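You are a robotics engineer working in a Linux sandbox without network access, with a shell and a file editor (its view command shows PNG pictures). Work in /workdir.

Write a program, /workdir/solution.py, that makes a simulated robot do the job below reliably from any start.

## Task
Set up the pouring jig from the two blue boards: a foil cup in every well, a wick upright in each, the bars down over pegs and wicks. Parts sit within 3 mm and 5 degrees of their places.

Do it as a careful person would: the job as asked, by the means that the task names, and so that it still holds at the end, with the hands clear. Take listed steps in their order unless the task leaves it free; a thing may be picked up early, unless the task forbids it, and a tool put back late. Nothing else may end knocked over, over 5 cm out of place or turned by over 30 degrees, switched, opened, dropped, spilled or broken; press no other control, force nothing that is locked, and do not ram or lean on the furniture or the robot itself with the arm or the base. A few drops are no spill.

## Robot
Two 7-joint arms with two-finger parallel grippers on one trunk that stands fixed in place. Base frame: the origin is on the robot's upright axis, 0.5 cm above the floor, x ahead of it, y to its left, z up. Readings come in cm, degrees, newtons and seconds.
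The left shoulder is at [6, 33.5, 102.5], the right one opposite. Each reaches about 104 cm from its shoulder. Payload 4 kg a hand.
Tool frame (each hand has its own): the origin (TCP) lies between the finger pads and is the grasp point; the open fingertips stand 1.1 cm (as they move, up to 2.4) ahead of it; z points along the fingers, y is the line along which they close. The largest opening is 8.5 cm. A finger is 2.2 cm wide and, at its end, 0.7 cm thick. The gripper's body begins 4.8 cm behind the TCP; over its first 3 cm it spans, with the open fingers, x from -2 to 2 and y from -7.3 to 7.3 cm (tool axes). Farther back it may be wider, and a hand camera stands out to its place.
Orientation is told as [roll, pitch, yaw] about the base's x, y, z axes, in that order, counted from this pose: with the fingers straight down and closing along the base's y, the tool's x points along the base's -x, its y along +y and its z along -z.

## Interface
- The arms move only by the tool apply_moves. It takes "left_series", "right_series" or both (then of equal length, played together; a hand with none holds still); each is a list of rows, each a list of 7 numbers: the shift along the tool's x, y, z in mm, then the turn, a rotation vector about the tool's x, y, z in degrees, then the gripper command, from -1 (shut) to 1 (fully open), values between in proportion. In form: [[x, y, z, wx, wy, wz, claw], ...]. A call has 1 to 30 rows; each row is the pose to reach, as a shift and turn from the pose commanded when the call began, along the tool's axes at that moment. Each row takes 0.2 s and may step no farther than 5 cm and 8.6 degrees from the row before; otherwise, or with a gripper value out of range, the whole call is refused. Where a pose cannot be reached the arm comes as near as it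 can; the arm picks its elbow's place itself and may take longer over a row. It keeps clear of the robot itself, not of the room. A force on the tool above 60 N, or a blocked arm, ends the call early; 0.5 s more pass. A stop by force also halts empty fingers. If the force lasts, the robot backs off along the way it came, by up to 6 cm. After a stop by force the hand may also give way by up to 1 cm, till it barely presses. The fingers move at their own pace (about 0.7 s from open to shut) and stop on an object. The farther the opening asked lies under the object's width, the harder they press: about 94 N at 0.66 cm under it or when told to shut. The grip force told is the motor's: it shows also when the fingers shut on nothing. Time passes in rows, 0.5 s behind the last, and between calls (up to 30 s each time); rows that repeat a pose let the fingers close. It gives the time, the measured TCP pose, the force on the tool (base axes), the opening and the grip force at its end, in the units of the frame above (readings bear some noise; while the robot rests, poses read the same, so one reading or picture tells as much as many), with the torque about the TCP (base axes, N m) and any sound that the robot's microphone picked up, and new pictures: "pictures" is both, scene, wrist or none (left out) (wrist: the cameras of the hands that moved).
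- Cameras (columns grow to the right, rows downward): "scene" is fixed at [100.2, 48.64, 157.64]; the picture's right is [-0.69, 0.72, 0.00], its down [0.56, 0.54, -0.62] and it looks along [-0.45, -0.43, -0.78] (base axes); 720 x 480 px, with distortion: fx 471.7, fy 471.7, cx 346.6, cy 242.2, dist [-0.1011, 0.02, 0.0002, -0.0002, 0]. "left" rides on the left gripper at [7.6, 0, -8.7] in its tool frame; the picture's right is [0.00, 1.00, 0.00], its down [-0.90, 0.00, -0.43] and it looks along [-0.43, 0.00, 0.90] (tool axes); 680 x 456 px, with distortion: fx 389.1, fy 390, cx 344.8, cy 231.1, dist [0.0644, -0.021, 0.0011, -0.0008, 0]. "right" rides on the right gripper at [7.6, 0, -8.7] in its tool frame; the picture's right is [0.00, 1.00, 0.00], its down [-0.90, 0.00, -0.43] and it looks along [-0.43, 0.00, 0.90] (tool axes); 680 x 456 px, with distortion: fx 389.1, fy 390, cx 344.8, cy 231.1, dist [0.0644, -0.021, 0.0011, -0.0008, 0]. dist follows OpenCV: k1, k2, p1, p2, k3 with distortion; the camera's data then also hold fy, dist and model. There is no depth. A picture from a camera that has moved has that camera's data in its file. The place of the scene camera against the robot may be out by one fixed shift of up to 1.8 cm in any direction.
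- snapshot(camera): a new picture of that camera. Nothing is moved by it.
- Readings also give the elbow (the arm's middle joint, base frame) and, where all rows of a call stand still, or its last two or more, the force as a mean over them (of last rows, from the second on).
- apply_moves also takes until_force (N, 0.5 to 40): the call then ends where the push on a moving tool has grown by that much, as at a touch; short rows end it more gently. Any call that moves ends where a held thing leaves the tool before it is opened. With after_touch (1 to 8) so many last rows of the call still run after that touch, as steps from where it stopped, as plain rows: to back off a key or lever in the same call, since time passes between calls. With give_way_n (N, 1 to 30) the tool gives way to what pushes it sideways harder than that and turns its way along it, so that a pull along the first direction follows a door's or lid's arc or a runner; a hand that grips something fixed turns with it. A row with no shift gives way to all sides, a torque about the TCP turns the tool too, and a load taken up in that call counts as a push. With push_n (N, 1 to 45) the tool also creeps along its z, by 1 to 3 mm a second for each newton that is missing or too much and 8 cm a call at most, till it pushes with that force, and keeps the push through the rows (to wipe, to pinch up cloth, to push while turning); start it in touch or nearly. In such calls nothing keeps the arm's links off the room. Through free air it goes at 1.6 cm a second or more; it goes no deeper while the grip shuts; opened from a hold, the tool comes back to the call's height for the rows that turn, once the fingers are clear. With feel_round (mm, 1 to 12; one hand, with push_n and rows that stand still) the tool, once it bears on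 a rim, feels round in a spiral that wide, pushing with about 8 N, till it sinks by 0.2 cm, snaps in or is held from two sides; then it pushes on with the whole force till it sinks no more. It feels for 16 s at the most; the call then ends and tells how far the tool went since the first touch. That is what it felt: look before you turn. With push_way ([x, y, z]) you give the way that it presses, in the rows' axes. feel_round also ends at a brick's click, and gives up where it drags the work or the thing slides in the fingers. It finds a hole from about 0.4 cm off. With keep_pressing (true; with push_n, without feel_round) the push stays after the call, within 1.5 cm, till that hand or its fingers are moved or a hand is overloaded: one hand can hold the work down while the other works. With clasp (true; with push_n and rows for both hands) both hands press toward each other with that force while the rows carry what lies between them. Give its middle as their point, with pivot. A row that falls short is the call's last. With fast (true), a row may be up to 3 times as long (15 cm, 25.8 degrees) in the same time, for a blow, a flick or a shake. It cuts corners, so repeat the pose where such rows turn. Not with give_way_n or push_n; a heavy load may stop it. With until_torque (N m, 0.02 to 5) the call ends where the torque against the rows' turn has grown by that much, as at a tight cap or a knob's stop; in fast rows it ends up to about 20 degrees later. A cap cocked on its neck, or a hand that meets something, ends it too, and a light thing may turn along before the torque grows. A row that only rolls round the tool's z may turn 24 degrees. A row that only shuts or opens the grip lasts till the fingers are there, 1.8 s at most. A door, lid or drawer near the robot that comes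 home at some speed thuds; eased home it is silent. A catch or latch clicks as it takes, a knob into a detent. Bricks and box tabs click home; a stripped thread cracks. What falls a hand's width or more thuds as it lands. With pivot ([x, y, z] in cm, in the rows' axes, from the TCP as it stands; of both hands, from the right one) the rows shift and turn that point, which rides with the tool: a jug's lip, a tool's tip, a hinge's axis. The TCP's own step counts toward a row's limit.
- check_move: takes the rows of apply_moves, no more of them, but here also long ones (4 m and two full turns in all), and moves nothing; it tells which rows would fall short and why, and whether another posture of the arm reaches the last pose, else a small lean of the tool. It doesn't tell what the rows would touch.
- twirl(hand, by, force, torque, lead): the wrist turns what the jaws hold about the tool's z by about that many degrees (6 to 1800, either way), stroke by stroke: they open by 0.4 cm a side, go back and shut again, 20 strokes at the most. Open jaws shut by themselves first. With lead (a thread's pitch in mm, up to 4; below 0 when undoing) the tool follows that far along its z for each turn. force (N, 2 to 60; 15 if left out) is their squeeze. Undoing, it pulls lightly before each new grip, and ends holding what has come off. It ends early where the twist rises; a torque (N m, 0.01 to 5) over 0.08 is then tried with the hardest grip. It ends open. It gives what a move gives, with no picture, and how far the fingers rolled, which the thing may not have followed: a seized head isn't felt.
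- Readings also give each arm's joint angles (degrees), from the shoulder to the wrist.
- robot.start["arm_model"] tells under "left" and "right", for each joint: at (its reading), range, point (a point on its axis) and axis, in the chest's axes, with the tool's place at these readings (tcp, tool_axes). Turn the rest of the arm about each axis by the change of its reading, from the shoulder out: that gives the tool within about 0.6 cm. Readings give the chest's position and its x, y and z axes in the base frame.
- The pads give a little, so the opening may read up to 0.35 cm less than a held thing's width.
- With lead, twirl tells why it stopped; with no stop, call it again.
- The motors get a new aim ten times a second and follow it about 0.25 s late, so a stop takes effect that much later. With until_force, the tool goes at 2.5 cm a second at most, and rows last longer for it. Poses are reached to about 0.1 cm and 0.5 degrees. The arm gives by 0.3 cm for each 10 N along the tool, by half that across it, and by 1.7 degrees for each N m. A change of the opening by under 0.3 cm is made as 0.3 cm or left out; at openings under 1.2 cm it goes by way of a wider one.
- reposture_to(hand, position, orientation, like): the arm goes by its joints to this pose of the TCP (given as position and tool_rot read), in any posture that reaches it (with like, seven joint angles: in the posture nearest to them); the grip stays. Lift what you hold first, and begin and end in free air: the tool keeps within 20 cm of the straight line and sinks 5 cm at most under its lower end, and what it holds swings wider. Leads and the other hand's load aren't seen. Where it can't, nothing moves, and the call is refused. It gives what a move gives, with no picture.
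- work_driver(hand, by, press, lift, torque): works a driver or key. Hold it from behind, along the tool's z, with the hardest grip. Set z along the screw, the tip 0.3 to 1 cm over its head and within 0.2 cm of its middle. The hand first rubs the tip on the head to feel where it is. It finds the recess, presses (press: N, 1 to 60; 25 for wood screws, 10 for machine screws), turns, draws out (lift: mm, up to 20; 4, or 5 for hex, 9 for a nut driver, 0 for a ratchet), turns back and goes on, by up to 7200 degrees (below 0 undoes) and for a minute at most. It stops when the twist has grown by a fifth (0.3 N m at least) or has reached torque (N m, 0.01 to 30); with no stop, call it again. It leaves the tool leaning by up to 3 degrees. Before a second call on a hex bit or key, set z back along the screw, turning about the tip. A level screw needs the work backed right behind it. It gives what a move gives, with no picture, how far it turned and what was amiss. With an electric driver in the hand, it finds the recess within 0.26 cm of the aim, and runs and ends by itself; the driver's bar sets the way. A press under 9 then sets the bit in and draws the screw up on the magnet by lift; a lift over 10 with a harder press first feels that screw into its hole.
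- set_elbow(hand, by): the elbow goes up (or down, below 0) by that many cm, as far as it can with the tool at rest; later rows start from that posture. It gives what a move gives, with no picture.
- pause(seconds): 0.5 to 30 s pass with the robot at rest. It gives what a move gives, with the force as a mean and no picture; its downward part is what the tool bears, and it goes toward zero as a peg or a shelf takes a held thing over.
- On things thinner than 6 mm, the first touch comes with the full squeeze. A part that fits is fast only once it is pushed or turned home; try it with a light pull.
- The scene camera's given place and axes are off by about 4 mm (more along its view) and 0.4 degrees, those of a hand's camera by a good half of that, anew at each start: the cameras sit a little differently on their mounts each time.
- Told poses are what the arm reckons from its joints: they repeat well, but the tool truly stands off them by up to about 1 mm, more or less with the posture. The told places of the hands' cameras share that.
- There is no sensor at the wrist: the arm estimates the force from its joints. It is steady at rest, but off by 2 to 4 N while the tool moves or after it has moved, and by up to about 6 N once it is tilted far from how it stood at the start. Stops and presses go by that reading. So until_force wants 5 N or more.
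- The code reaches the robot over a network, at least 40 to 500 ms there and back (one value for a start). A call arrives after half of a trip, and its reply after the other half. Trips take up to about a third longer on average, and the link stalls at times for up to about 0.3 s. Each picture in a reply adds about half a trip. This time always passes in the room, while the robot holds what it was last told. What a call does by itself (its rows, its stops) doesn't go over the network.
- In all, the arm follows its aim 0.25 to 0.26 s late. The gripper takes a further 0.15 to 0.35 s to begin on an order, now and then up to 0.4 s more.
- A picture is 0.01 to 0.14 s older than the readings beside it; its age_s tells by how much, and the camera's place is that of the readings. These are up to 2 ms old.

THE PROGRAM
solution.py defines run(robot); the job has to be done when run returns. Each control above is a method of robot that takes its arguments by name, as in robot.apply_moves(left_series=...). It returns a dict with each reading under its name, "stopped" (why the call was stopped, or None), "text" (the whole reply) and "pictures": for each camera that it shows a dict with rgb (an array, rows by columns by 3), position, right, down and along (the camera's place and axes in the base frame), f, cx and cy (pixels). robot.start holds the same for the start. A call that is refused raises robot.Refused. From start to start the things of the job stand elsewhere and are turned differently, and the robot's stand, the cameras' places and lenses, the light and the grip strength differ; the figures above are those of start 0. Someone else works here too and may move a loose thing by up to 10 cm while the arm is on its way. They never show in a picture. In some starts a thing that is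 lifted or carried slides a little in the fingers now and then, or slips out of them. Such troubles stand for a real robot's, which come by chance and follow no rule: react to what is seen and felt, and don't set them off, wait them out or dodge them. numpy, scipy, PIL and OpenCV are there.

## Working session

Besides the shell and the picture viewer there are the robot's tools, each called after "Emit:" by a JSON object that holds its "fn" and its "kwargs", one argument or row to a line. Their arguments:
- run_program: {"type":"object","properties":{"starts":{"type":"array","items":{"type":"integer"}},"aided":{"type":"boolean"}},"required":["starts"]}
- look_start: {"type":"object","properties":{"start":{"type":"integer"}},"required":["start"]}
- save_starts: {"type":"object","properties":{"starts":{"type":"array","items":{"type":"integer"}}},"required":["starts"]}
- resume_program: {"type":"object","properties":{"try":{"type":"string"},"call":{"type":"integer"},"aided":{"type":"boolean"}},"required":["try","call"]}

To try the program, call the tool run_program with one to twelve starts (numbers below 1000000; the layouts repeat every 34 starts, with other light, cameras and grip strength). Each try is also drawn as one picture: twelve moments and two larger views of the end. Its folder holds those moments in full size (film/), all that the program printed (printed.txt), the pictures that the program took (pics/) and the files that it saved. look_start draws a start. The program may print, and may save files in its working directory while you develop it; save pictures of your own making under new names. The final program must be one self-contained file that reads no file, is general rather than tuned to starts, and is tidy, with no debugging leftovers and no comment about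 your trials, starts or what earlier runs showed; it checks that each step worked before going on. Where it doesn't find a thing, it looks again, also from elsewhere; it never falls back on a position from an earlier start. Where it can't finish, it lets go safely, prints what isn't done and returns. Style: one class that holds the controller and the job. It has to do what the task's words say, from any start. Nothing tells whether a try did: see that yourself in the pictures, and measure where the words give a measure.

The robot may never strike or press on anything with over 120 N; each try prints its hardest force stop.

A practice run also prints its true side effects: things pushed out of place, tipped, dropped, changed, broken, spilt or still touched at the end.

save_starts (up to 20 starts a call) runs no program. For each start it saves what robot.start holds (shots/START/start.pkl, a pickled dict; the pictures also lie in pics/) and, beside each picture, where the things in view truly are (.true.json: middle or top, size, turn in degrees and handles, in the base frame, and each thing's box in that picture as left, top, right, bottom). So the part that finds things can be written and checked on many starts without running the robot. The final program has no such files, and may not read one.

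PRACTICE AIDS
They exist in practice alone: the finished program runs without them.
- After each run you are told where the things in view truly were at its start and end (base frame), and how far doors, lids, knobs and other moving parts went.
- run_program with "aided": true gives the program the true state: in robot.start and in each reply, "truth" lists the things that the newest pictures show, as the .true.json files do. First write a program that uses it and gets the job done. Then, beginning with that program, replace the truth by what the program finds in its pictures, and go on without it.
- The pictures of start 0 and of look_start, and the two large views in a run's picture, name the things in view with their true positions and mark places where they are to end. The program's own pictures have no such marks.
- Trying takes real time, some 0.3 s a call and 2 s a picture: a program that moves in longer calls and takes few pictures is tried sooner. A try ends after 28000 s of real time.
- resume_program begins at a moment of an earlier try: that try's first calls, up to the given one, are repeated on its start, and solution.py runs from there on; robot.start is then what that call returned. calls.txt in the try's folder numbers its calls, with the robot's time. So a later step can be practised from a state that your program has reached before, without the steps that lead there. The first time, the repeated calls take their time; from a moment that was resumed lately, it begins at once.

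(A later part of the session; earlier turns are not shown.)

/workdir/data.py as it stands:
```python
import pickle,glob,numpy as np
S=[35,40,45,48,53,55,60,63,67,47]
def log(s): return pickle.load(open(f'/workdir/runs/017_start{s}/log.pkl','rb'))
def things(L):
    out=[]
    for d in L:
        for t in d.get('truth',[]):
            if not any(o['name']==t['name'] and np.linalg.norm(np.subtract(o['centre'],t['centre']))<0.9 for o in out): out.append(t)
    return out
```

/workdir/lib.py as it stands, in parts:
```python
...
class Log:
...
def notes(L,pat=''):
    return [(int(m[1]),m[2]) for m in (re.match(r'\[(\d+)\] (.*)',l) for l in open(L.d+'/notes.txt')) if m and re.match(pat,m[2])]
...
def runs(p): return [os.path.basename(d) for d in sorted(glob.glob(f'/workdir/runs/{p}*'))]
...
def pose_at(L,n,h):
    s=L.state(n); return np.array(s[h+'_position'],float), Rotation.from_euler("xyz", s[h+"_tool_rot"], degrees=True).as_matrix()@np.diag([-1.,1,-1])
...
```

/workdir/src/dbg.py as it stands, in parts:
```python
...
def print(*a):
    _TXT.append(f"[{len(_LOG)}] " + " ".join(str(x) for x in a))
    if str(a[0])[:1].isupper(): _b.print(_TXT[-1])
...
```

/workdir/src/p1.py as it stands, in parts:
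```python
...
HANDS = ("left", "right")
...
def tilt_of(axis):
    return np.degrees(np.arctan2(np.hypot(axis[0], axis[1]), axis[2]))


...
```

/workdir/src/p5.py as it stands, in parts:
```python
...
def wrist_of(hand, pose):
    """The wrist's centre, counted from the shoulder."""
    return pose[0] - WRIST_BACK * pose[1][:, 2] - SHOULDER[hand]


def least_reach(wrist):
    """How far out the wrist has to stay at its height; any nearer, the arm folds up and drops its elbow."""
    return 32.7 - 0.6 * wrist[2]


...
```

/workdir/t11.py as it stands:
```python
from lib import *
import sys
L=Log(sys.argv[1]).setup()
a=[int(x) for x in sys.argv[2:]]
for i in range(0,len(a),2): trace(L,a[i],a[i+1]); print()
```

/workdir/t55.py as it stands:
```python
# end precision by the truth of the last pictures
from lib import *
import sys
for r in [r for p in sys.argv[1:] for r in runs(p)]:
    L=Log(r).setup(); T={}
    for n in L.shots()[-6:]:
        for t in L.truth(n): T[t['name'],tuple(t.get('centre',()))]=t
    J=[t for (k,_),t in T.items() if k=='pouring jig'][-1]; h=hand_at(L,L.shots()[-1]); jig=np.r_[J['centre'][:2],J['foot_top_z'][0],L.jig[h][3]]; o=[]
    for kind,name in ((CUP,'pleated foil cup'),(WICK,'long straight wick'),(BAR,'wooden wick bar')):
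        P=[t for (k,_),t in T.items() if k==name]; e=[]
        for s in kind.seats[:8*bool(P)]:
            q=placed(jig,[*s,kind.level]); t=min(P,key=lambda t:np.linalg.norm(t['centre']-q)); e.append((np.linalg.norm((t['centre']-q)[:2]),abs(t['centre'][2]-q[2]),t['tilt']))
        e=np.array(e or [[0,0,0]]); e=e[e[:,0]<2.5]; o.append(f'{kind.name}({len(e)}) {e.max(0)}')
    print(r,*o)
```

Emit:
{"fn": "run_program", "kwargs": {
  "starts": [240,250,251,252,253,254,255,256,257,258,259,260],
  "aided": true
}}

```text
start 240: the program ran to its end; ended at 1121 s after 697 calls; force stops 0; side effects: none; picture: runs/041_start240/film.png
truly, at the start (base frame, cm): pouring jig middle [58.4, 3.5, 78.5], turned -87.0 degrees; pleated foil cup middle [44.4, 37.4, 77.0], turned -131.0 degrees; pleated foil cup middle [48.7, 29.6, 77.3], turned -67.0 degrees; pleated foil cup middle [45.5, 18.9, 77.1], turned -132.0 degrees; pleated foil cup middle [54.7, 40.0, 77.2], turned -31.0 degrees; pleated foil cup middle [58.9, 32.8, 77.3], turned -2.0 degrees; pleated foil cup middle [55.2, 22.8, 77.3], turned 25.0 degrees; pleated foil cup middle [61.3, 40.9, 77.0], turned -19.0 degrees; pleated foil cup middle [65.7, 33.2, 77.1], turned 18.0 degrees; long straight wick middle [63.5, -40.1, 77.5], turned -24.0 degrees; long straight wick middle [49.2, -37.2, 77.5], turned 124.0 degrees; long straight wick middle [51.0, -23.5, 78.3], turned 62.0 degrees; long straight wick middle [57.1, -23.5, 78.3], turned 40.0 degrees; long straight wick middle [60.7, -17.7, 78.3], turned 9.0 degrees; long straight wick middle [48.1, -23.8, 77.5], turned -7.0 degrees; long straight wick middle [67.0, -39.9, 77.5], turned 123.0 degrees
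truly, at the end (base frame, cm): pouring jig middle [58.4, 3.5, 78.5], turned -87.0 degrees; pleated foil cup middle [55.9, 0.5, 77.9], turned 82.0 degrees; pleated foil cup middle [60.8, 6.6, 77.9], turned 6.0 degrees; pleated foil cup middle [55.3, 12.1, 77.9], turned -167.0 degrees; pleated foil cup middle [55.7, 6.3, 77.9], turned -97.0 degrees; pleated foil cup middle [61.4, -5.0, 77.9], turned 10.0 degrees; pleated foil cup middle [61.2, 0.7, 77.9], turned -42.0 degrees; pleated foil cup middle [56.2, -5.3, 77.9], turned -66.0 degrees; pleated foil cup middle [60.6, 12.3, 77.9], turned -32.0 degrees; wooden wick bar middle [58.8, -5.2, 79.2], turned 3.0 degrees; wooden wick bar middle [57.9, 12.2, 79.2], turned 3.0 degrees; wooden wick bar middle [58.3, 6.4, 79.2], turned 3.0 degrees; wooden wick bar middle [58.6, 0.6, 79.2], turned 3.0 degrees; charger cable middle [68.0, 59.9, 76.0]; green socket switch middle [74.4, 57.5, 78.8], turned to 13.0 degrees (shut -13.0, open 13.0); second yellow socket switch middle [74.5, 52.3, 78.8], turned to 13.0 degrees (shut -13.0, open 13.0)
truly, parts that move: green socket switch turns from -13 (shut) to 13 (open) degrees: 13 at the start, 13 to 13 on the way, 13 at the end; second yellow socket switch turns from -13 (shut) to 13 (open) degrees: 13 at the start, 13 to 13 on the way, 13 at the end
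[337] Looking again: the wick is not in the fingers.
[571] Looking again: the bar is not in the fingers.

start 250: the program ran to its end; ended at 1151 s after 719 calls; force stops 0; side effects: none; picture: runs/041_start250/film.png
truly, at the start (base frame, cm): pouring jig middle [64.3, 3.5, 79.4], turned -97.0 degrees; pleated foil cup middle [74.9, 40.0, 78.3], turned 150.0 degrees; pleated foil cup middle [59.0, 32.5, 78.3], turned -71.0 degrees; pleated foil cup middle [54.5, 25.6, 78.0], turned 94.0 degrees; pleated foil cup middle [63.6, 41.4, 78.3], turned 76.0 degrees; pleated foil cup middle [65.6, 32.0, 78.3], turned -2.0 degrees; pleated foil cup middle [56.7, 39.4, 78.3], turned 172.0 degrees; pleated foil cup middle [72.1, 20.7, 78.0], turned -6.0 degrees; pleated foil cup middle [74.5, 32.7, 78.3], turned -164.0 degrees; long straight wick middle [70.1, -18.7, 78.4], turned 127.0 degrees; long straight wick middle [48.4, -33.6, 78.4], turned 102.0 degrees; long straight wick middle [54.1, -18.0, 79.2], turned 5.0 degrees; long straight wick middle [70.3, -15.4, 78.4], turned -79.0 degrees; long straight wick middle [49.4, -24.5, 78.4], turned -124.0 degrees; long straight wick middle [57.3, -15.5, 79.2], turned -28.0 degrees; long straight wick middle [51.4, -10.8, 78.4], turned -11.0 degrees
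truly, at the end (base frame, cm): pouring jig middle [64.3, 3.5, 79.4], turned -97.0 degrees; pleated foil cup middle [67.8, 11.8, 78.9], turned 122.0 degrees; pleated foil cup middle [66.5, 0.3, 78.9], turned -47.0 degrees; pleated foil cup middle [62.7, 12.4, 78.9], turned -53.0 degrees; pleated foil cup middle [61.4, 0.9, 78.9], turned 10.0 degrees; pleated foil cup middle [65.8, -5.4, 78.9], turned -69.0 degrees; pleated foil cup middle [67.1, 6.1, 78.9], turned 85.0 degrees; pleated foil cup middle [62.1, 6.7, 78.9], turned 7.0 degrees; pleated foil cup middle [60.7, -4.9, 78.9], turned 170.0 degrees; long straight wick middle [60.7, -4.9, 80.0], turned 135.0 degrees; long straight wick middle [67.1, 6.0, 80.0], turned -162.0 degrees; long straight wick middle [65.8, -5.5, 80.0], turned -43.0 degrees; long straight wick middle [61.3, 0.9, 80.0], turned 168.0 degrees; long straight wick middle [62.0, 6.7, 80.0], turned -70.0 degrees; long straight wick middle [62.8, 12.5, 80.0], turned -4.0 degrees; long straight wick middle [66.5, 0.2, 80.0], turned -14.0 degrees
[220] Looking again: the cup is not in the fingers as it was taken.
[445] Looking again: the wick is not in the fingers.

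start 251: the program ran to its end; ended at 1294 s after 700 calls; force stops 0; side effects: none; picture: runs/041_start251/film.png
truly, at the start (base frame, cm): pouring jig middle [70.6, 18.4, 78.1], turned -86.0 degrees; pleated foil cup middle [57.7, 55.1, 77.0], turned -62.0 degrees; pleated foil cup middle [57.3, 43.7, 77.0], turned 72.0 degrees; pleated foil cup middle [59.2, 35.3, 76.9], turned -13.0 degrees; pleated foil cup middle [64.9, 51.3, 77.0], turned -176.0 degrees; pleated foil cup middle [66.3, 45.6, 77.0], turned 1.0 degrees; pleated foil cup middle [68.3, 37.8, 77.0], turned -40.0 degrees; pleated foil cup middle [76.8, 52.3, 76.7], turned 84.0 degrees; pleated foil cup middle [75.1, 40.0, 77.0], turned -115.0 degrees; long straight wick middle [72.0, -10.6, 77.9], turned -81.0 degrees; long straight wick middle [61.0, 1.7, 77.1], turned 79.0 degrees; long straight wick middle [69.9, 2.4, 77.1], turned -135.0 degrees; long straight wick middle [60.9, -3.2, 77.1], turned -160.0 degrees; long straight wick middle [77.6, -0.8, 77.9], turned -49.0 degrees; long straight wick middle [60.8, -6.4, 77.1], turned 16.0 degrees; long straight wick middle [65.6, 3.1, 77.1], turned 177.0 degrees
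truly, at the end (base frame, cm): pouring jig middle [70.6, 18.4, 78.1], turned -86.0 degrees; pleated foil cup middle [73.4, 15.7, 77.6], turned -59.0 degrees; pleated foil cup middle [73.1, 21.5, 77.6], turned 105.0 degrees; pleated foil cup middle [67.6, 26.9, 77.6], turned 29.0 degrees; pleated foil cup middle [73.8, 10.0, 77.6], turned 178.0 degrees; pleated foil cup middle [68.7, 9.6, 77.6], turned -46.0 degrees; pleated foil cup middle [72.8, 27.3, 77.6], turned -86.0 degrees; pleated foil cup middle [68.2, 15.4, 77.6], turned 38.0 degrees; pleated foil cup middle [67.9, 21.2, 77.6], turned -142.0 degrees; long straight wick middle [73.3, 15.7, 78.7], turned 158.0 degrees; long straight wick middle [73.7, 10.0, 78.7], turned -128.0 degrees; long straight wick middle [73.0, 21.6, 78.7], turned -41.0 degrees; long straight wick middle [68.2, 15.4, 78.7], turned -176.0 degrees; wooden wick bar middle [70.0, 27.1, 78.8], turned 3.0 degrees; wooden wick bar middle [70.4, 21.3, 78.8], turned 3.0 degrees; wooden wick bar middle [71.2, 9.8, 78.8], turned 4.0 degrees
[171] Looking again: a cup does not seem to sit right.
[493] Looking again: a wick has been moved.

start 252: the program ran to its end; ended at 1321 s after 787 calls; force stops 0; side effects: none; picture: runs/041_start252/film.png
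truly, at the start (base frame, cm): pouring jig middle [61.9, 1.0, 79.3], turned -93.0 degrees; pleated foil cup middle [50.2, 34.7, 77.7], turned 73.0 degrees; pleated foil cup middle [68.7, 37.6, 78.0], turned -11.0 degrees; pleated foil cup middle [52.4, 17.4, 78.0], turned 176.0 degrees; pleated foil cup middle [60.0, 38.4, 77.9], turned -150.0 degrees; pleated foil cup middle [56.6, 28.5, 78.1], turned 92.0 degrees; pleated foil cup middle [60.8, 20.7, 78.1], turned 22.0 degrees; pleated foil cup middle [67.9, 30.6, 78.1], turned 45.0 degrees; pleated foil cup middle [70.9, 23.3, 78.0], turned -58.0 degrees; long straight wick middle [66.5, -20.5, 79.1], turned -36.0 degrees; long straight wick middle [63.0, -44.7, 76.9], turned -159.0 degrees; long straight wick middle [54.6, -14.0, 78.3], turned 12.0 degrees; long straight wick middle [47.8, -25.1, 76.9], turned 112.0 degrees; long straight wick middle [60.0, -13.2, 76.9], turned 3.0 degrees; long straight wick middle [63.7, -24.1, 79.1], turned -8.0 degrees; long straight wick middle [63.4, -15.8, 79.1], turned 178.0 degrees
truly, at the end (base frame, cm): pouring jig middle [61.9, 1.0, 79.3], turned -93.0 degrees; pleated foil cup middle [64.7, 3.7, 78.7], turned -70.0 degrees; pleated foil cup middle [59.5, 4.0, 78.7], turned -72.0 degrees; pleated foil cup middle [59.2, -1.8, 78.7], turned -157.0 degrees; pleated foil cup middle [64.9, 9.5, 78.7], turned 149.0 degrees; pleated foil cup middle [64.1, -7.8, 78.7], turned 11.0 degrees; pleated foil cup middle [64.4, -2.0, 78.7], turned 40.0 degrees; pleated foil cup middle [58.8, -7.5, 78.7], turned 23.0 degrees; pleated foil cup middle [59.8, 9.8, 78.7], turned -68.0 degrees; long straight wick middle [64.7, 3.8, 79.9], turned 23.0 degrees; long straight wick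 middle [64.0, -7.8, 79.9], turned 159.0 degrees; long straight wick middle [64.9, 9.5, 79.9], turned -156.0 degrees; wooden wick bar middle [62.3, 9.7, 80.0], turned -3.0 degrees; wooden wick bar middle [62.0, 3.9, 80.0], turned -3.0 degrees; wooden wick bar middle [61.8, -1.9, 80.0], turned -3.0 degrees; wooden wick bar middle [61.4, -7.7, 80.0], turned -3.0 degrees
[523] Looking again: the wick is not in the fingers.

start 253: the program ran to its end; ended at 1065 s after 664 calls; force stops 0; side effects: none; picture: runs/041_start253/film.png
truly, at the start (base frame, cm): pouring jig middle [57.0, 11.2, 79.0], turned 94.0 degrees; pleated foil cup middle [52.5, 47.9, 77.5], turned 88.0 degrees; pleated foil cup middle [51.0, 40.6, 77.8], turned -52.0 degrees; pleated foil cup middle [49.1, 29.5, 77.7], turned -94.0 degrees; pleated foil cup middle [59.6, 47.3, 77.6], turned -65.0 degrees; pleated foil cup middle [59.3, 36.5, 77.8], turned 1.0 degrees; pleated foil cup middle [59.1, 29.7, 77.8], turned 24.0 degrees; pleated foil cup middle [67.3, 44.0, 77.8], turned -51.0 degrees; pleated foil cup middle [67.6, 30.4, 77.8], turned -147.0 degrees; long straight wick middle [65.2, -10.2, 78.8], turned 84.0 degrees; long straight wick middle [51.4, -30.4, 78.0], turned 26.0 degrees; long straight wick middle [69.6, -16.0, 78.8], turned 84.0 degrees; long straight wick middle [51.0, -4.7, 78.0], turned -139.0 degrees; long straight wick middle [50.8, -13.8, 78.0], turned 109.0 degrees; long straight wick middle [51.0, -26.1, 78.0], turned 178.0 degrees; long straight wick middle [63.9, -3.6, 76.6], turned 10.0 degrees
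truly, at the end (base frame, cm): pouring jig middle [57.0, 11.2, 79.0], turned 94.0 degrees; pleated foil cup middle [55.0, 2.3, 78.4], turned 22.0 degrees; pleated foil cup middle [60.2, 2.8, 78.4], turned -27.0 degrees; pleated foil cup middle [54.1, 13.9, 78.4], turned -110.0 degrees; pleated foil cup middle [53.7, 19.7, 78.4], turned 109.0 degrees; pleated foil cup middle [59.4, 14.3, 78.4], turned -82.0 degrees; pleated foil cup middle [54.5, 8.1, 78.4], turned -71.0 degrees; pleated foil cup middle [59.7, 8.6, 78.4], turned -38.0 degrees; pleated foil cup middle [58.9, 20.1, 78.4], turned -173.0 degrees; long straight wick middle [54.6, 8.2, 79.6], turned -152.0 degrees; long straight wick middle [55.0, 2.4, 79.6], turned -170.0 degrees; long straight wick middle [60.1, 2.7, 79.6], turned 166.0 degrees; wooden wick bar middle [57.1, 8.4, 79.7], turned 4.0 degrees; wooden wick bar middle [56.8, 14.1, 79.7], turned 4.0 degrees; wooden wick bar middle [56.3, 19.9, 79.7], turned 4.0 degrees; wooden wick bar middle [57.7, 2.5, 79.7], turned 4.0 degrees

start 254: the program ran to its end; ended at 1163 s after 634 calls; force stops 0; side effects: none; picture: runs/041_start254/film.png
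truly, at the start (base frame, cm): pouring jig middle [59.5, 12.1, 77.9], turned -87.0 degrees; pleated foil cup middle [47.5, 46.4, 76.7], turned 55.0 degrees; pleated foil cup middle [45.2, 38.0, 76.4], turned -171.0 degrees; pleated foil cup middle [49.8, 27.7, 76.5], turned -100.0 degrees; pleated foil cup middle [59.3, 48.5, 76.6], turned -146.0 degrees; pleated foil cup middle [57.1, 37.2, 76.7], turned 89.0 degrees; pleated foil cup middle [67.1, 29.1, 75.9], turned 97.0 degrees; pleated foil cup middle [66.2, 44.2, 76.6], turned -56.0 degrees; pleated foil cup middle [66.7, 35.5, 76.3], turned 31.0 degrees; long straight wick middle [66.1, -10.6, 77.7], turned 163.0 degrees; long straight wick middle [72.3, -21.8, 75.5], turned 97.0 degrees; long straight wick middle [49.7, -11.0, 76.9], turned -163.0 degrees; long straight wick middle [52.8, -14.5, 77.7], turned -26.0 degrees; long straight wick middle [60.9, -4.9, 77.7], turned 13.0 degrees; long straight wick middle [53.0, -9.8, 77.7], turned -176.0 degrees; long straight wick middle [52.7, -3.9, 76.9], turned 146.0 degrees
truly, at the end (base frame, cm): pouring jig middle [59.5, 12.1, 77.9], turned -87.0 degrees; pleated foil cup middle [62.3, 9.4, 77.3], turned 98.0 degrees; pleated foil cup middle [61.6, 21.0, 77.3], turned -97.0 degrees; pleated foil cup middle [61.9, 15.1, 77.3], turned -55.0 degrees; pleated foil cup middle [56.7, 14.8, 77.3], turned 41.0 degrees; pleated foil cup middle [62.5, 3.6, 77.3], turned 111.0 degrees; pleated foil cup middle [56.4, 20.6, 77.3], turned -30.0 degrees; pleated foil cup middle [57.4, 3.2, 77.3], turned -70.0 degrees; pleated foil cup middle [57.0, 9.1, 77.3], turned -106.0 degrees; long straight wick middle [62.3, 9.3, 78.5], turned 9.0 degrees; long straight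 wick middle [57.1, 9.1, 78.5], turned 150.0 degrees; wooden wick bar middle [59.0, 20.8, 78.6], turned 4.0 degrees; wooden wick bar middle [59.9, 3.4, 78.6], turned 3.0 degrees; wooden wick bar middle [59.7, 9.1, 78.6], turned 3.0 degrees; wooden wick bar middle [59.3, 15.0, 78.6], turned 4.0 degrees; charger cable middle [64.4, 67.7, 75.4]

start 255: the program ran to its end; ended at 1395 s after 813 calls; force stops 0; side effects: none; picture: runs/041_start255/film.png
truly, at the start (base frame, cm): pouring jig middle [72.1, 7.6, 78.2], turned -87.0 degrees; pleated foil cup middle [60.2, 41.3, 77.1], turned -88.0 degrees; pleated foil cup middle [60.4, 34.5, 77.1], turned -65.0 degrees; pleated foil cup middle [60.6, 27.7, 77.1], turned -42.0 degrees; pleated foil cup middle [65.7, 43.8, 77.1], turned -6.0 degrees; pleated foil cup middle [67.0, 34.7, 77.1], turned 4.0 degrees; pleated foil cup middle [67.2, 27.9, 77.1], turned 27.0 degrees; pleated foil cup middle [73.5, 38.3, 77.1], turned 50.0 degrees; pleated foil cup middle [74.6, 27.3, 77.1], turned -71.0 degrees; long straight wick middle [79.7, -11.5, 78.0], turned 32.0 degrees; long straight wick middle [74.7, -18.7, 78.0], turned -25.0 degrees; long straight wick middle [66.3, -7.3, 75.9], turned 6.0 degrees; long straight wick middle [61.6, -11.9, 77.2], turned 44.0 degrees; long straight wick middle [63.1, -35.1, 77.2], turned 164.0 degrees; long straight wick middle [68.2, -14.9, 78.0], turned -69.0 degrees; wooden wick bar middle [72.1, -22.3, 77.5], turned 3.0 degrees
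truly, at the end (base frame, cm): pouring jig middle [66.5, 9.0, 78.2], turned -84.0 degrees; pleated foil cup middle [69.4, 6.4, 77.7], turned -69.0 degrees; pleated foil cup middle [68.9, 12.1, 77.7], turned -129.0 degrees; pleated foil cup middle [64.9, 0.0, 77.7], turned -86.0 degrees; pleated foil cup middle [64.3, 5.8, 77.7], turned 1.0 degrees; pleated foil cup middle [63.7, 11.6, 77.7], turned -40.0 degrees; pleated foil cup middle [68.2, 17.9, 77.7], turned -7.0 degrees; pleated foil cup middle [70.1, 0.6, 77.7], turned -6.0 degrees; pleated foil cup middle [63.0, 17.3, 77.7], turned -87.0 degrees; long straight wick middle [63.6, 11.6, 78.8], turned 54.0 degrees; long straight wick middle [68.8, 12.2, 78.8], turned -2.0 degrees; long straight wick middle [64.9, 0.1, 78.8], turned 150.0 degrees; long straight wick middle [69.3, 6.3, 78.8], turned -34.0 degrees; long straight wick middle [63.0, 17.4, 78.8], turned 58.0 degrees; long straight wick middle [68.2, 17.9, 78.8], turned -45.0 degrees; wooden wick bar middle [65.7, 17.7, 78.9], turned 6.0 degrees
[25] Looking again: the pictures of the jig do not agree.
[524] Looking again: the wick is not in the fingers.
[574] Looking again: the wick is not in the fingers.
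[606] Looking again: a wick is not where it was seen.

start 256: the program ran to its end; ended at 967 s after 622 calls; force stops 0; side effects: none; picture: runs/041_start256/film.png
truly, at the start (base frame, cm): pouring jig middle [59.8, -1.3, 78.5], turned -93.0 degrees; pleated foil cup middle [53.6, 33.5, 77.4], turned -17.0 degrees; pleated foil cup middle [55.3, 23.7, 77.4], turned -67.0 degrees; pleated foil cup middle [54.3, 15.3, 77.4], turned 87.0 degrees; pleated foil cup middle [68.7, 35.1, 77.0], turned -8.0 degrees; pleated foil cup middle [61.9, 23.7, 77.4], turned 2.0 degrees; pleated foil cup middle [72.1, 13.2, 77.1], turned -174.0 degrees; pleated foil cup middle [59.5, 32.0, 77.4], turned -83.0 degrees; pleated foil cup middle [61.7, 16.1, 77.4], turned -89.0 degrees; long straight wick middle [72.1, -25.5, 77.5], turned -177.0 degrees; long straight wick middle [52.2, -30.4, 77.5], turned -147.0 degrees; long straight wick middle [65.6, -18.0, 77.5], turned -100.0 degrees; long straight wick middle [54.0, -19.7, 78.3], turned 100.0 degrees; long straight wick middle [60.8, -22.5, 78.3], turned -164.0 degrees; long straight wick middle [62.9, -28.2, 78.3], turned -117.0 degrees; long straight wick middle [71.4, -28.4, 77.5], turned -31.0 degrees
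truly, at the end (base frame, cm): pouring jig middle [59.8, -1.3, 78.5], turned -93.0 degrees; pleated foil cup middle [61.8, -10.2, 78.0], turned 10.0 degrees; pleated foil cup middle [62.3, -4.4, 78.0], turned -138.0 degrees; pleated foil cup middle [57.0, -4.0, 78.0], turned 134.0 degrees; pleated foil cup middle [57.4, 1.7, 78.0], turned -71.0 degrees; pleated foil cup middle [62.5, 1.4, 78.0], turned -61.0 degrees; pleated foil cup middle [57.7, 7.5, 78.0], turned 172.0 degrees; pleated foil cup middle [56.7, -9.8, 78.0], turned -47.0 degrees; pleated foil cup middle [62.9, 7.2, 78.0], turned -142.0 degrees; long straight wick middle [62.3, -4.3, 79.1], turned 110.0 degrees; wooden wick bar middle [60.3, 7.4, 79.2], turned -4.0 degrees; wooden wick bar middle [60.0, 1.6, 79.2], turned -3.0 degrees; wooden wick bar middle [59.7, -4.2, 79.2], turned -3.0 degrees; wooden wick bar middle [59.3, -10.0, 79.2], turned -3.0 degrees; charger cable middle [70.9, 50.3, 76.0]

start 257: the program ran to its end; ended at 1385 s after 841 calls; force stops 0; side effects: none; picture: runs/041_start257/film.png
truly, at the start (base frame, cm): pouring jig middle [68.3, -14.5, 78.8], turned 164.0 degrees; pleated foil cup middle [66.5, 20.5, 77.6], turned -97.0 degrees; pleated foil cup middle [60.7, 10.7, 77.2], turned -130.0 degrees; pleated foil cup middle [61.9, 3.1, 77.3], turned 74.0 degrees; pleated foil cup middle [73.1, 19.7, 77.6], turned -28.0 degrees; pleated foil cup middle [80.0, 10.2, 77.6], turned 13.0 degrees; pleated foil cup middle [71.4, 6.2, 77.6], turned 18.0 degrees; pleated foil cup middle [78.2, 2.2, 77.6], turned -45.0 degrees; pleated foil cup middle [79.3, 17.0, 77.6], turned 152.0 degrees; long straight wick middle [64.0, -39.1, 78.6], turned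 -139.0 degrees; long straight wick middle [55.5, -47.6, 77.8], turned -164.0 degrees; long straight wick middle [68.3, -30.0, 78.6], turned 71.0 degrees; long straight wick middle [67.1, -38.9, 78.6], turned -76.0 degrees; long straight wick middle [78.0, -36.1, 76.4], turned -98.0 degrees; long straight wick middle [61.8, -31.7, 78.6], turned -49.0 degrees; long straight wick middle [72.1, -31.5, 78.6], turned -49.0 degrees
truly, at the end (base frame, cm): pouring jig middle [68.3, -14.5, 78.8], turned 164.0 degrees; pleated foil cup middle [70.4, -17.8, 78.2], turned 159.0 degrees; pleated foil cup middle [59.2, -14.6, 78.2], turned -57.0 degrees; pleated foil cup middle [77.3, -14.5, 78.2], turned 59.0 degrees; pleated foil cup middle [71.8, -12.8, 78.2], turned -144.0 degrees; pleated foil cup middle [64.8, -16.2, 78.2], turned -44.0 degrees; pleated foil cup middle [66.1, -11.3, 78.2], turned -59.0 degrees; pleated foil cup middle [60.7, -9.6, 78.2], turned -111.0 degrees; pleated foil cup middle [75.9, -19.5, 78.2], turned 45.0 degrees; long straight wick middle [64.7, -16.1, 79.4], turned 50.0 degrees; long straight wick middle [59.2, -14.6, 79.4], turned 111.0 degrees; long straight wick middle [77.3, -14.4, 79.4], turned -27.0 degrees; wooden wick bar middle [71.1, -15.3, 79.5], turned 74.0 degrees; wooden wick bar middle [76.6, -16.9, 79.5], turned 74.0 degrees; wooden wick bar middle [65.5, -13.7, 79.5], turned 74.0 degrees; wooden wick bar middle [59.9, -12.1, 79.5], turned 74.0 degrees
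[466] Looking again: the wick is not in the fingers.
[531] Looking again: the wick is not in the fingers.
[648] Looking again: the wick is not in the fingers.

start 258: the program ran to its end; ended at 1138 s after 687 calls; force stops 0; side effects: none; picture: runs/041_start258/film.png
truly, at the start (base frame, cm): pouring jig middle [65.9, 9.6, 79.6], turned -93.0 degrees; pleated foil cup middle [74.3, 45.7, 78.4], turned -179.0 degrees; pleated foil cup middle [58.3, 36.2, 78.4], turned -68.0 degrees; pleated foil cup middle [58.2, 29.4, 78.4], turned -45.0 degrees; pleated foil cup middle [63.7, 43.0, 78.4], turned -88.0 degrees; pleated foil cup middle [57.5, 44.6, 78.4], turned 139.0 degrees; pleated foil cup middle [68.7, 27.5, 78.4], turned -97.0 degrees; pleated foil cup middle [71.6, 39.3, 78.4], turned 47.0 degrees; pleated foil cup middle [75.1, 27.7, 78.2], turned 180.0 degrees; long straight wick middle [62.1, -16.6, 79.4], turned -58.0 degrees; long straight wick middle [69.6, -12.8, 79.4], turned 8.0 degrees; long straight wick middle [71.1, -34.7, 78.6], turned -77.0 degrees; long straight wick middle [61.6, -11.7, 79.4], turned -90.0 degrees; long straight wick middle [73.2, -7.1, 78.6], turned -138.0 degrees; long straight wick middle [52.4, -32.9, 78.6], turned -83.0 degrees; long straight wick middle [52.8, -25.1, 78.6], turned 7.0 degrees
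truly, at the end (base frame, cm): pouring jig middle [58.8, 10.0, 79.6], turned -92.0 degrees; pleated foil cup middle [56.0, 1.4, 79.0], turned 159.0 degrees; pleated foil cup middle [56.3, 13.0, 79.0], turned -140.0 degrees; pleated foil cup middle [61.2, 1.3, 79.0], turned -27.0 degrees; pleated foil cup middle [61.7, 18.5, 79.0], turned -180.0 degrees; pleated foil cup middle [61.4, 7.0, 79.0], turned 66.0 degrees; pleated foil cup middle [56.2, 7.2, 79.0], turned -119.0 degrees; pleated foil cup middle [61.5, 12.8, 79.0], turned -5.0 degrees; pleated foil cup middle [56.5, 18.8, 79.0], turned 158.0 degrees; long straight wick middle [61.4, 7.0, 80.2], turned 32.0 degrees; long straight wick middle [61.7, 18.6, 80.2], turned -66.0 degrees; long straight wick middle [61.6, 12.8, 80.2], turned -111.0 degrees; long straight wick middle [56.3, 13.0, 80.2], turned -35.0 degrees; long straight wick middle [56.2, 7.2, 80.2], turned 30.0 degrees; long straight wick middle [56.5, 18.8, 80.2], turned -56.0 degrees; wooden wick bar middle [59.1, 18.7, 80.3], turned -2.0 degrees
[25] Looking again: the pictures of the jig do not agree.
[294] Looking again: a cup does not seem to sit right.
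[364] Looking again: the wick is not in the fingers.

start 259: the program ran to its end; ended at 1531 s after 824 calls; force stops 0; side effects: none; picture: runs/041_start259/film.png
truly, at the start (base frame, cm): pouring jig middle [64.1, 5.9, 78.2], turned 89.0 degrees; pleated foil cup middle [63.2, 42.0, 77.1], turned 147.0 degrees; pleated foil cup middle [57.2, 32.2, 76.9], turned -77.0 degrees; pleated foil cup middle [61.3, 26.2, 77.1], turned -39.0 degrees; pleated foil cup middle [69.2, 44.8, 76.8], turned 176.0 degrees; pleated foil cup middle [66.7, 35.4, 77.1], turned -29.0 degrees; pleated foil cup middle [73.5, 24.5, 77.1], turned -96.0 degrees; pleated foil cup middle [73.6, 37.5, 77.1], turned 53.0 degrees; pleated foil cup middle [74.2, 30.8, 77.1], turned 76.0 degrees; long straight wick middle [73.8, -13.2, 78.0], turned -135.0 degrees; long straight wick middle [74.9, -18.1, 78.0], turned 95.0 degrees; long straight wick middle [83.3, -15.5, 75.9], turned -89.0 degrees; long straight wick middle [67.2, -13.8, 78.0], turned -1.0 degrees; long straight wick middle [77.3, -10.0, 78.0], turned -99.0 degrees; long straight wick middle [77.9, -18.1, 78.0], turned 169.0 degrees; long straight wick middle [65.1, -18.2, 78.0], turned 171.0 degrees
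truly, at the end (base frame, cm): pouring jig middle [64.1, 5.9, 78.2], turned 89.0 degrees; pleated foil cup middle [66.5, -2.7, 77.7], turned 146.0 degrees; pleated foil cup middle [61.6, 14.7, 77.7], turned 18.0 degrees; pleated foil cup middle [66.7, 8.8, 77.7], turned -9.0 degrees; pleated foil cup middle [61.4, 3.1, 77.7], turned 114.0 degrees; pleated foil cup middle [61.4, -2.7, 77.7], turned -70.0 degrees; pleated foil cup middle [61.5, 8.9, 77.7], turned -117.0 degrees; pleated foil cup middle [66.6, 3.0, 77.7], turned 13.0 degrees; pleated foil cup middle [66.9, 14.6, 77.7], turned 36.0 degrees; long straight wick middle [61.5, 9.0, 78.8], turned 25.0 degrees; wooden wick bar middle [64.3, 14.7, 78.9], turned -1.0 degrees; wooden wick bar middle [64.1, 8.9, 78.9], turned -1.0 degrees; wooden wick bar middle [64.1, 3.0, 78.9], turned -1.0 degrees; wooden wick bar middle [64.0, -2.8, 78.9], turned -1.0 degrees
[179] Looking again: a cup is not where it was seen.
[312] Looking again: the cup is not in the fingers as it was taken.
[401] Looking again: the wick is not in the fingers.
[457] Looking again: the wick is not in the fingers.
[600] Looking again: the wick is not in the fingers.

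start 260: the program ran to its end; ended at 1344 s after 686 calls; force stops 0; side effects: none; picture: runs/041_start260/film.png
truly, at the start (base frame, cm): pouring jig middle [61.2, 11.5, 79.2], turned -92.0 degrees; pleated foil cup middle [51.2, 47.5, 78.0], turned 72.0 degrees; pleated foil cup middle [51.0, 38.5, 78.0], turned -68.0 degrees; pleated foil cup middle [50.8, 31.7, 78.0], turned -45.0 degrees; pleated foil cup middle [65.1, 49.0, 77.8], turned -38.0 degrees; pleated foil cup middle [57.6, 38.3, 78.0], turned 1.0 degrees; pleated foil cup middle [57.4, 31.5, 78.0], turned 24.0 degrees; pleated foil cup middle [64.3, 41.6, 78.0], turned 47.0 degrees; pleated foil cup middle [64.1, 34.8, 78.0], turned 70.0 degrees; long straight wick middle [48.9, -20.7, 78.2], turned 38.0 degrees; long straight wick middle [61.2, -11.0, 79.0], turned 180.0 degrees; long straight wick middle [48.9, -10.9, 78.2], turned 65.0 degrees; long straight wick middle [68.6, -13.3, 78.2], turned 87.0 degrees; long straight wick middle [48.4, -28.6, 78.2], turned 72.0 degrees; long straight wick middle [54.2, -7.5, 79.0], turned -2.0 degrees; long straight wick middle [66.7, -9.7, 79.0], turned 102.0 degrees
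truly, at the end (base frame, cm): pouring jig middle [52.5, 11.1, 79.2], turned -94.0 degrees; pleated foil cup middle [49.4, 2.6, 78.6], turned 87.0 degrees; pleated foil cup middle [54.9, 8.0, 78.6], turned 179.0 degrees; pleated foil cup middle [55.3, 13.8, 78.6], turned -69.0 degrees; pleated foil cup middle [50.5, 19.9, 78.6], turned -101.0 degrees; pleated foil cup middle [54.6, 2.3, 78.6], turned -63.0 degrees; pleated foil cup middle [50.2, 14.1, 78.6], turned -78.0 degrees; pleated foil cup middle [55.7, 19.6, 78.6], turned -46.0 degrees; pleated foil cup middle [49.7, 8.3, 78.6], turned -124.0 degrees; long straight wick middle [49.7, 8.3, 79.8], turned -26.0 degrees; long straight wick middle [50.4, 19.9, 79.8], turned 19.0 degrees; wooden wick bar middle [53.1, 19.8, 79.9], turned -3.0 degrees; wooden wick bar middle [52.7, 13.9, 79.9], turned -4.0 degrees; wooden wick bar middle [52.4, 8.2, 79.9], turned -3.0 degrees; wooden wick bar middle [52.0, 2.3, 79.9], turned -3.0 degrees; charger cable middle [72.2, 67.0, 76.7]
[25] Looking again: the pictures of the jig do not agree.
[50] Looking again: the pictures of the jig do not agree.
```

```bash
cd /workdir && python3 t55.py 041 && cat t57.py && python3 - <<'E'
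from lib import *
for r in runs('041'):
    L=Log(r); z=[min(c[2]['left_elbow'][2],c[2]['right_elbow'][2]) for c in L.calls if 'left_elbow' in c[2]]
    print(r,min(z),sum(c[0]=='set_elbow' for c in L.calls),sum(c[0]=='reposture_to' for c in L.calls),len(notes(L,'stop')))
E
python3 t11.py 041_start260 1 75 | cut -c1-110 | grep -v pic
```

```text
041_start240 cup(8) [0.09 0.   0.  ] wick(7) [0.09 0.07 0.  ] bar(1) [0 0 0]
041_start250 cup(8) [0.15 0.   0.  ] wick(7) [0.15 0.03 1.  ] bar(1) [0 0 0]
041_start251 cup(8) [0.19 0.   0.  ] wick(7) [0.14 0.03 1.  ] bar(1) [0 0 0]
041_start252 cup(8) [0.09 0.   0.  ] wick(7) [0.09 0.07 0.  ] bar(1) [0 0 0]
041_start253 cup(8) [0.15 0.   0.  ] wick(7) [0.13 0.07 0.  ] bar(1) [0 0 0]
041_start254 cup(8) [0.13 0.   0.  ] wick(7) [0.15 0.07 0.  ] bar(1) [0 0 0]
041_start255 cup(8) [0.13 0.   0.  ] wick(7) [0.12 0.03 0.  ] bar(1) [0 0 0]
041_start256 cup(8) [0.11 0.   0.  ] wick(7) [0.11 0.03 0.  ] bar(1) [0 0 0]
041_start257 cup(8) [0.16 0.   0.  ] wick(7) [0.14 0.07 0.  ] bar(1) [0 0 0]
041_start258 cup(8) [0.12 0.   0.  ] wick(8) [0.13 0.07 0.  ] bar(1) [0 0 0]
041_start259 cup(8) [0.15 0.   0.  ] wick(7) [0.17 0.03 0.  ] bar(1) [0 0 0]
041_start260 cup(8) [0.13 0.   0.  ] wick(7) [0.07 0.07 0.  ] bar(1) [0 0 0]
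from lib import *
import sys
im=np.full((520,800,3),255,np.uint8); R=[]
for r in [r for p in sys.argv[1:] for r in runs(p)]:
    L=Log(r)
    for n,(name,k,d) in enumerate(L.calls,1):
        if '240' in r and n>370: break
        for h in HANDS:
            if h+'_series' in k:
                P=pose_at(L,n,h); w=wrist_of(h,P); view=n<len(L.calls) and L.calls[n][0]=='snapshot'
                R.append((np.hypot(*w[:2]),w[2],d[h+'_elbow'][2],tilt_of(-P[1][:,2]),heading(w),view))
R=np.array(R); np.save('R.npy',R)
for x in range(0,80,10): cv2.line(im,(x*10,0),(x*10,520),(220,)*3); cv2.putText(im,str(x),(x*10,515),0,.4,0)
for z in range(-20,41,10): cv2.line(im,(0,320-8*z),(800,320-8*z),(220,)*3); cv2.putText(im,str(z),(0,320-8*z),0,.4,0)
for r,z,e,*_ in R[np.argsort(-R[:,2])]:
    cv2.circle(im,(int(r*10),int(320-8*z)),1 if e>112 else 3,(0,160,0) if e>125 else (200,120,0) if e>112 else (0,170,255) if e>100 else (0,0,255) if e>90 else (0,0,0),-1)
cv2.imwrite('v.png',im)
041_start240 115.1 0 1 2
041_start250 112.5 0 2 1
041_start251 110.79 0 3 0
041_start252 91.51 0 0 0
041_start253 98.91 0 1 0
041_start254 106.81 0 0 0
041_start255 104.39 0 3 0
041_start256 115.6 0 1 0
041_start257 96.7 0 1 3
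041_start258 113.0 0 2 1
041_start259 110.2 0 0 3
041_start260 114.19 0 0 0
3 l 21 8.5 [ 57.13  27.03 109.97] [  0.  22. 146.] F [2. 1. 0.] w 8.51 0.1 
4 l 7 8.5 [ 58.95  27.18 110.38] [  0.  25. 173.] F [ 2.  0. -0.] w 8.51 0.1 
6 l 14 8.5 [ 44.33  65.59 108.52] [  -0.    5. -140.] F [ 2. -0. -1.] w 8.51 0.0 
7 r 21 8.5 [ 56.59 -24.6  110.45] [  -0.   22. -146.] F [0. 1. 2.] w 8.51 0.1 
8 r 7 8.5 [ 58.83 -27.22 110.42] [   0.   26. -173.] F [-2. -1.  2.] w 8.51 0.1 
10 r 13 8.5 [56.74  8.09 96.39] [   0.   25. -141.] F [-1. -2.  1.] w 8.51 0.0 
12 r 6 8.5 [58.    3.39 93.26] [ -18.   32. -148.] F [-1.  1.  2.] w 8.51 0.0 
14 r 12 8.5 [64.23  5.72 86.81] [-13.  42. -88.] F [-1. -1.  1.] w 8.51 0.0 
16 r 11 8.5 [56.21  5.63 88.75] [  -4.   16. -118.] F [-2. -1.  1.] w 8.51 0.0 
18 r 17 8.5 [56.35 15.45 86.82] [ 13.  42. 167.] F [ 0. -2.  0.] w 8.51 0.1 
20 r 10 8.5 [52.25 16.76 88.1 ] [  -2.   30. -160.] F [-2. -1.  1.] w 8.51 0.1 
22 r 6 8.5 [59.02  9.6  85.09] [  -0.   26. -141.] F [ 1. -1.  1.] w 8.51 0.0 
24 r 6 8.5 [64.1   2.   88.14] [   1.   30. -138.] F [-1. -0.  0.] w 8.51 0.0 
26 r 2 8.5 [64.1   2.   88.14] [   1.   30. -138.] F [-1. -0.  0.] w 8.51 0.0 
27 r 2 8.5 [64.09  2.   88.14] [   1.   30. -138.] F [-1. -0.  0.] w 8.51 0.0 
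28 r 21 8.5 [ 44.2  -65.67 108.54] [  0.   5. 140.] F [ 1. -0.  1.] w 8.51 0.0 
29 r 1 8.5 [ 44.21 -65.65 108.56] [  0.   5. 140.] F [ 1. -0.  1.] w 8.51 0.1 
30 l 15 8.5 [ 66.87  27.08 110.38] [  0.  26. 174.] F [2. 0. 0.] w 8.51 0.3 
32 l 15 8.5 [ 44.36  65.63 108.57] [   0.    5. -140.] F [ 2. -1.  0.] w 8.51 0.1 
33 r 15 8.5 [ 66.89 -27.17 110.4 ] [  -0.   26. -174.] F [1. 0. 0.] w 8.51 0.1 
35 r 17 8.5 [50.54 24.05 96.36] [  -0.   25. -128.] F [-1. -2.  2.] w 8.51 0.1 
37 r 6 8.5 [52.32 19.25 93.1 ] [ -18.   34. -135.] F [ 2. -2.  0.] w 8.51 0.1 
39 r 12 8.5 [56.85 17.58 86.71] [-10.  44. -76.] F [ 0. -1.  1.] w 8.51 0.0 
41 r 11 8.5 [49.23 16.19 88.67] [  -4.   16. -107.] F [-0. -0.  2.] w 8.51 0.0 
43 r 17 8.5 [47.3  25.61 86.73] [ 10.  44. 175.] F [ 1. -4. -1.] w 8.51 0.2 
45 r 10 8.5 [42.99 26.03 87.96] [  -4.   32. -150.] F [-2. -2.  0.] w 8.51 0.1 
47 r 6 8.5 [51.13 20.47 85.04] [   0.   28. -130.] F [ 0. -1.  2.] w 8.51 0.0 
49 r 6 8.5 [57.63 14.17 88.13] [   1.   30. -126.] F [-2. -1.  0.] w 8.51 0.1 
51 r 2 8.5 [57.62 14.18 88.13] [   1.   30. -126.] F [-2. -1.  0.] w 8.51 0.1 
52 r 2 8.5 [57.62 14.18 88.13] [   1.   30. -126.] F [-2. -1.  0.] w 8.51 0.2 
53 r 21 8.5 [ 44.29 -65.61 108.57] [ -0.   5. 140.] F [-0.  0. -2.] w 8.51 0.0 
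54 r 3 8.5 [ 44.21 -65.66 108.58] [ -0.   5. 140.] F [-0.  0. -1.] w 8.51 0.1 
55 l 13 8.5 [ 50.9   27.21 110.35] [  0.  26. 172.] F [2. 1. 2.] w 8.51 0.0 
57 l 13 8.5 [ 44.39  65.61 108.5 ] [  -0.    5. -140.] F [ 2. -0.  0.] w 8.51 0.1 
58 r 13 8.5 [ 50.85 -27.31 110.38] [  -0.   26. -172.] F [ 0. -3.  1.] w 8.51 0.0 
60 r 13 8.5 [48.37  7.38 96.38] [   0.   26. -136.] F [-1. -3.  0.] w 8.51 0.0 
62 r 6 8.5 [50.52  3.33 93.53] [ -17.   29. -144.] F [-1. -1.  0.] w 8.51 0.0 
64 r 13 8.5 [56.01  5.72 86.83] [-14.  42. -84.] F [-0. -1.  1.] w 8.51 0.0 
66 r 11 8.5 [48.05  4.86 88.81] [  -4.   17. -113.] F [ 1. -1. -1.] w 8.51 0.0 
68 r 17 8.5 [47.33 14.74 86.83] [ 13.  42. 171.] F [-1. -4. -2.] w 8.51 0.0 
70 r 11 8.5 [43.48 16.04 88.3 ] [  -1.   28. -154.] F [-1. -2.  1.] w 8.51 0.0 
72 r 6 8.5 [50.87  9.48 85.1 ] [   0.   21. -136.] F [-0. -1.  1.] w 8.51 0.1 
74 r 6 8.5 [56.88  2.54 88.44] [   0.   25. -134.] F [ 1. -1.  2.] w 8.51 0.1 
```

```bash
cd /workdir && python3 - <<'E'
from lib import *
for r in runs('041'):
    L=Log(r)
    for n,(name,k,d) in enumerate(L.calls,1):
        for h in HANDS:
            if h+'_series' in k and d[h+'_elbow'][2]<106:
                P=pose_at(L,n,h); w=wrist_of(h,P)
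                print(r[-3:],n,h[0],len(k[h+'_series']),np.round([np.hypot(*w[:2]),w[2],least_reach(w)],1),np.round(d[h+'_elbow']),round(tilt_of(-P[1][:,2])),np.round(d[h+'_joint angles']),L.calls[n][0][:4])
E
```

```text
252 519 r 21 [68.2 -2.7 34.3] [ 31. -67. 103.] 61 [-52.  91. -81.  42.  24.  94.  99.] snap
252 521 r 1 [68.2 -2.7 34.3] [ 31. -67. 103.] 61 [-52.  91. -81.  42.  24.  94.  99.] appl
252 522 r 17 [68.1 -8.6 37.9] [ 31. -66.  99.] 61 [-52.  95. -79.  40.  25.  93. 104.] appl
252 523 r 1 [68.1 -8.5 37.8] [ 31. -67.  99.] 61 [-52.  95. -79.  40.  25.  93. 104.] appl
252 524 r 1 [68.1 -8.5 37.8] [ 31. -67.  99.] 61 [-52.  95. -79.  40.  25.  93. 104.] appl
252 525 r 6 [68.1 -2.7 34.3] [ 31. -67. 103.] 61 [-52.  91. -82.  42.  24.  94.  99.] appl
252 526 r 2 [68.1 -2.7 34.3] [ 31. -67. 103.] 61 [-52.  91. -82.  42.  24.  94.  99.] appl
252 580 r 7 [45.  -6.1 36.4] [ 4.  9. 98.] 75 [ 94.  96.  87. 108. -29.  40. -73.] appl
252 581 r 4 [45.  -6.1 36.4] [ 4.  9. 98.] 75 [ 94.  96.  87. 108. -29.  40. -73.] appl
252 582 r 18 [ 45.1 -13.9  41. ] [ 4.  8. 92.] 75 [ 94. 104.  81. 104. -33.  40. -80.] appl
252 583 r 6 [ 45.  -14.6  41.4] [ 4.  8. 92.] 75 [ 94. 104.  81. 104. -33.  40. -80.] appl
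252 584 r 1 [ 45.  -14.7  41.5] [ 4.  8. 92.] 75 [ 94. 104.  80. 104. -33.  40. -81.] appl
252 585 r 7 [45.  -8.6 37.8] [ 4.  9. 96.] 75 [ 94.  98.  84. 107. -30.  39. -76.] appl
253 516 r 18 [ 42.2 -14.4  41.3] [-1.  8. 99.] 75 [ 101.   93.   68.  109.    6.   15. -111.] appl
253 517 r 6 [ 42.1 -15.   41.7] [-1.  8. 99.] 75 [ 101.   94.   67.  109.    5.   15. -112.] appl
253 518 r 1 [ 42.4 -15.   41.7] [-1.  8. 99.] 75 [ 101.   94.   67.  108.    5.   16. -112.] appl
253 519 r 7 [42.4 -8.9 38.1] [ -2.   8. 104.] 75 [ 102.   87.   71.  112.    8.   15. -107.] appl
255 660 r 17 [59.3 -6.5 36.6] [ 41. -57. 104.] 56 [-33.  88. -72.  71.  23.  48.  82.] appl
255 661 r 1 [59.3 -6.5 36.6] [ 41. -57. 104.] 56 [-33.  88. -72.  71.  23.  48.  82.] appl
257 587 r 17 [56.6 -0.5 33. ] [ 26. -70. 100.] 56 [-59.  94. -92.  78.  46.  58.  63.] snap
257 589 r 1 [56.6 -0.5 33. ] [ 26. -70. 100.] 56 [-59.  94. -92.  78.  46.  58.  63.] appl
257 590 r 17 [56.6 -6.2 36.4] [ 26. -69.  97.] 56 [-59.  99. -90.  77.  49.  56.  66.] appl
257 591 r 1 [56.6 -6.2 36.4] [ 26. -69.  97.] 56 [-59.  99. -90.  77.  49.  56.  66.] appl
257 592 r 8 [56.6  2.  31.5] [ 26. -70. 102.] 56 [-59.  91. -94.  78.  45.  59.  61.] appl
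```

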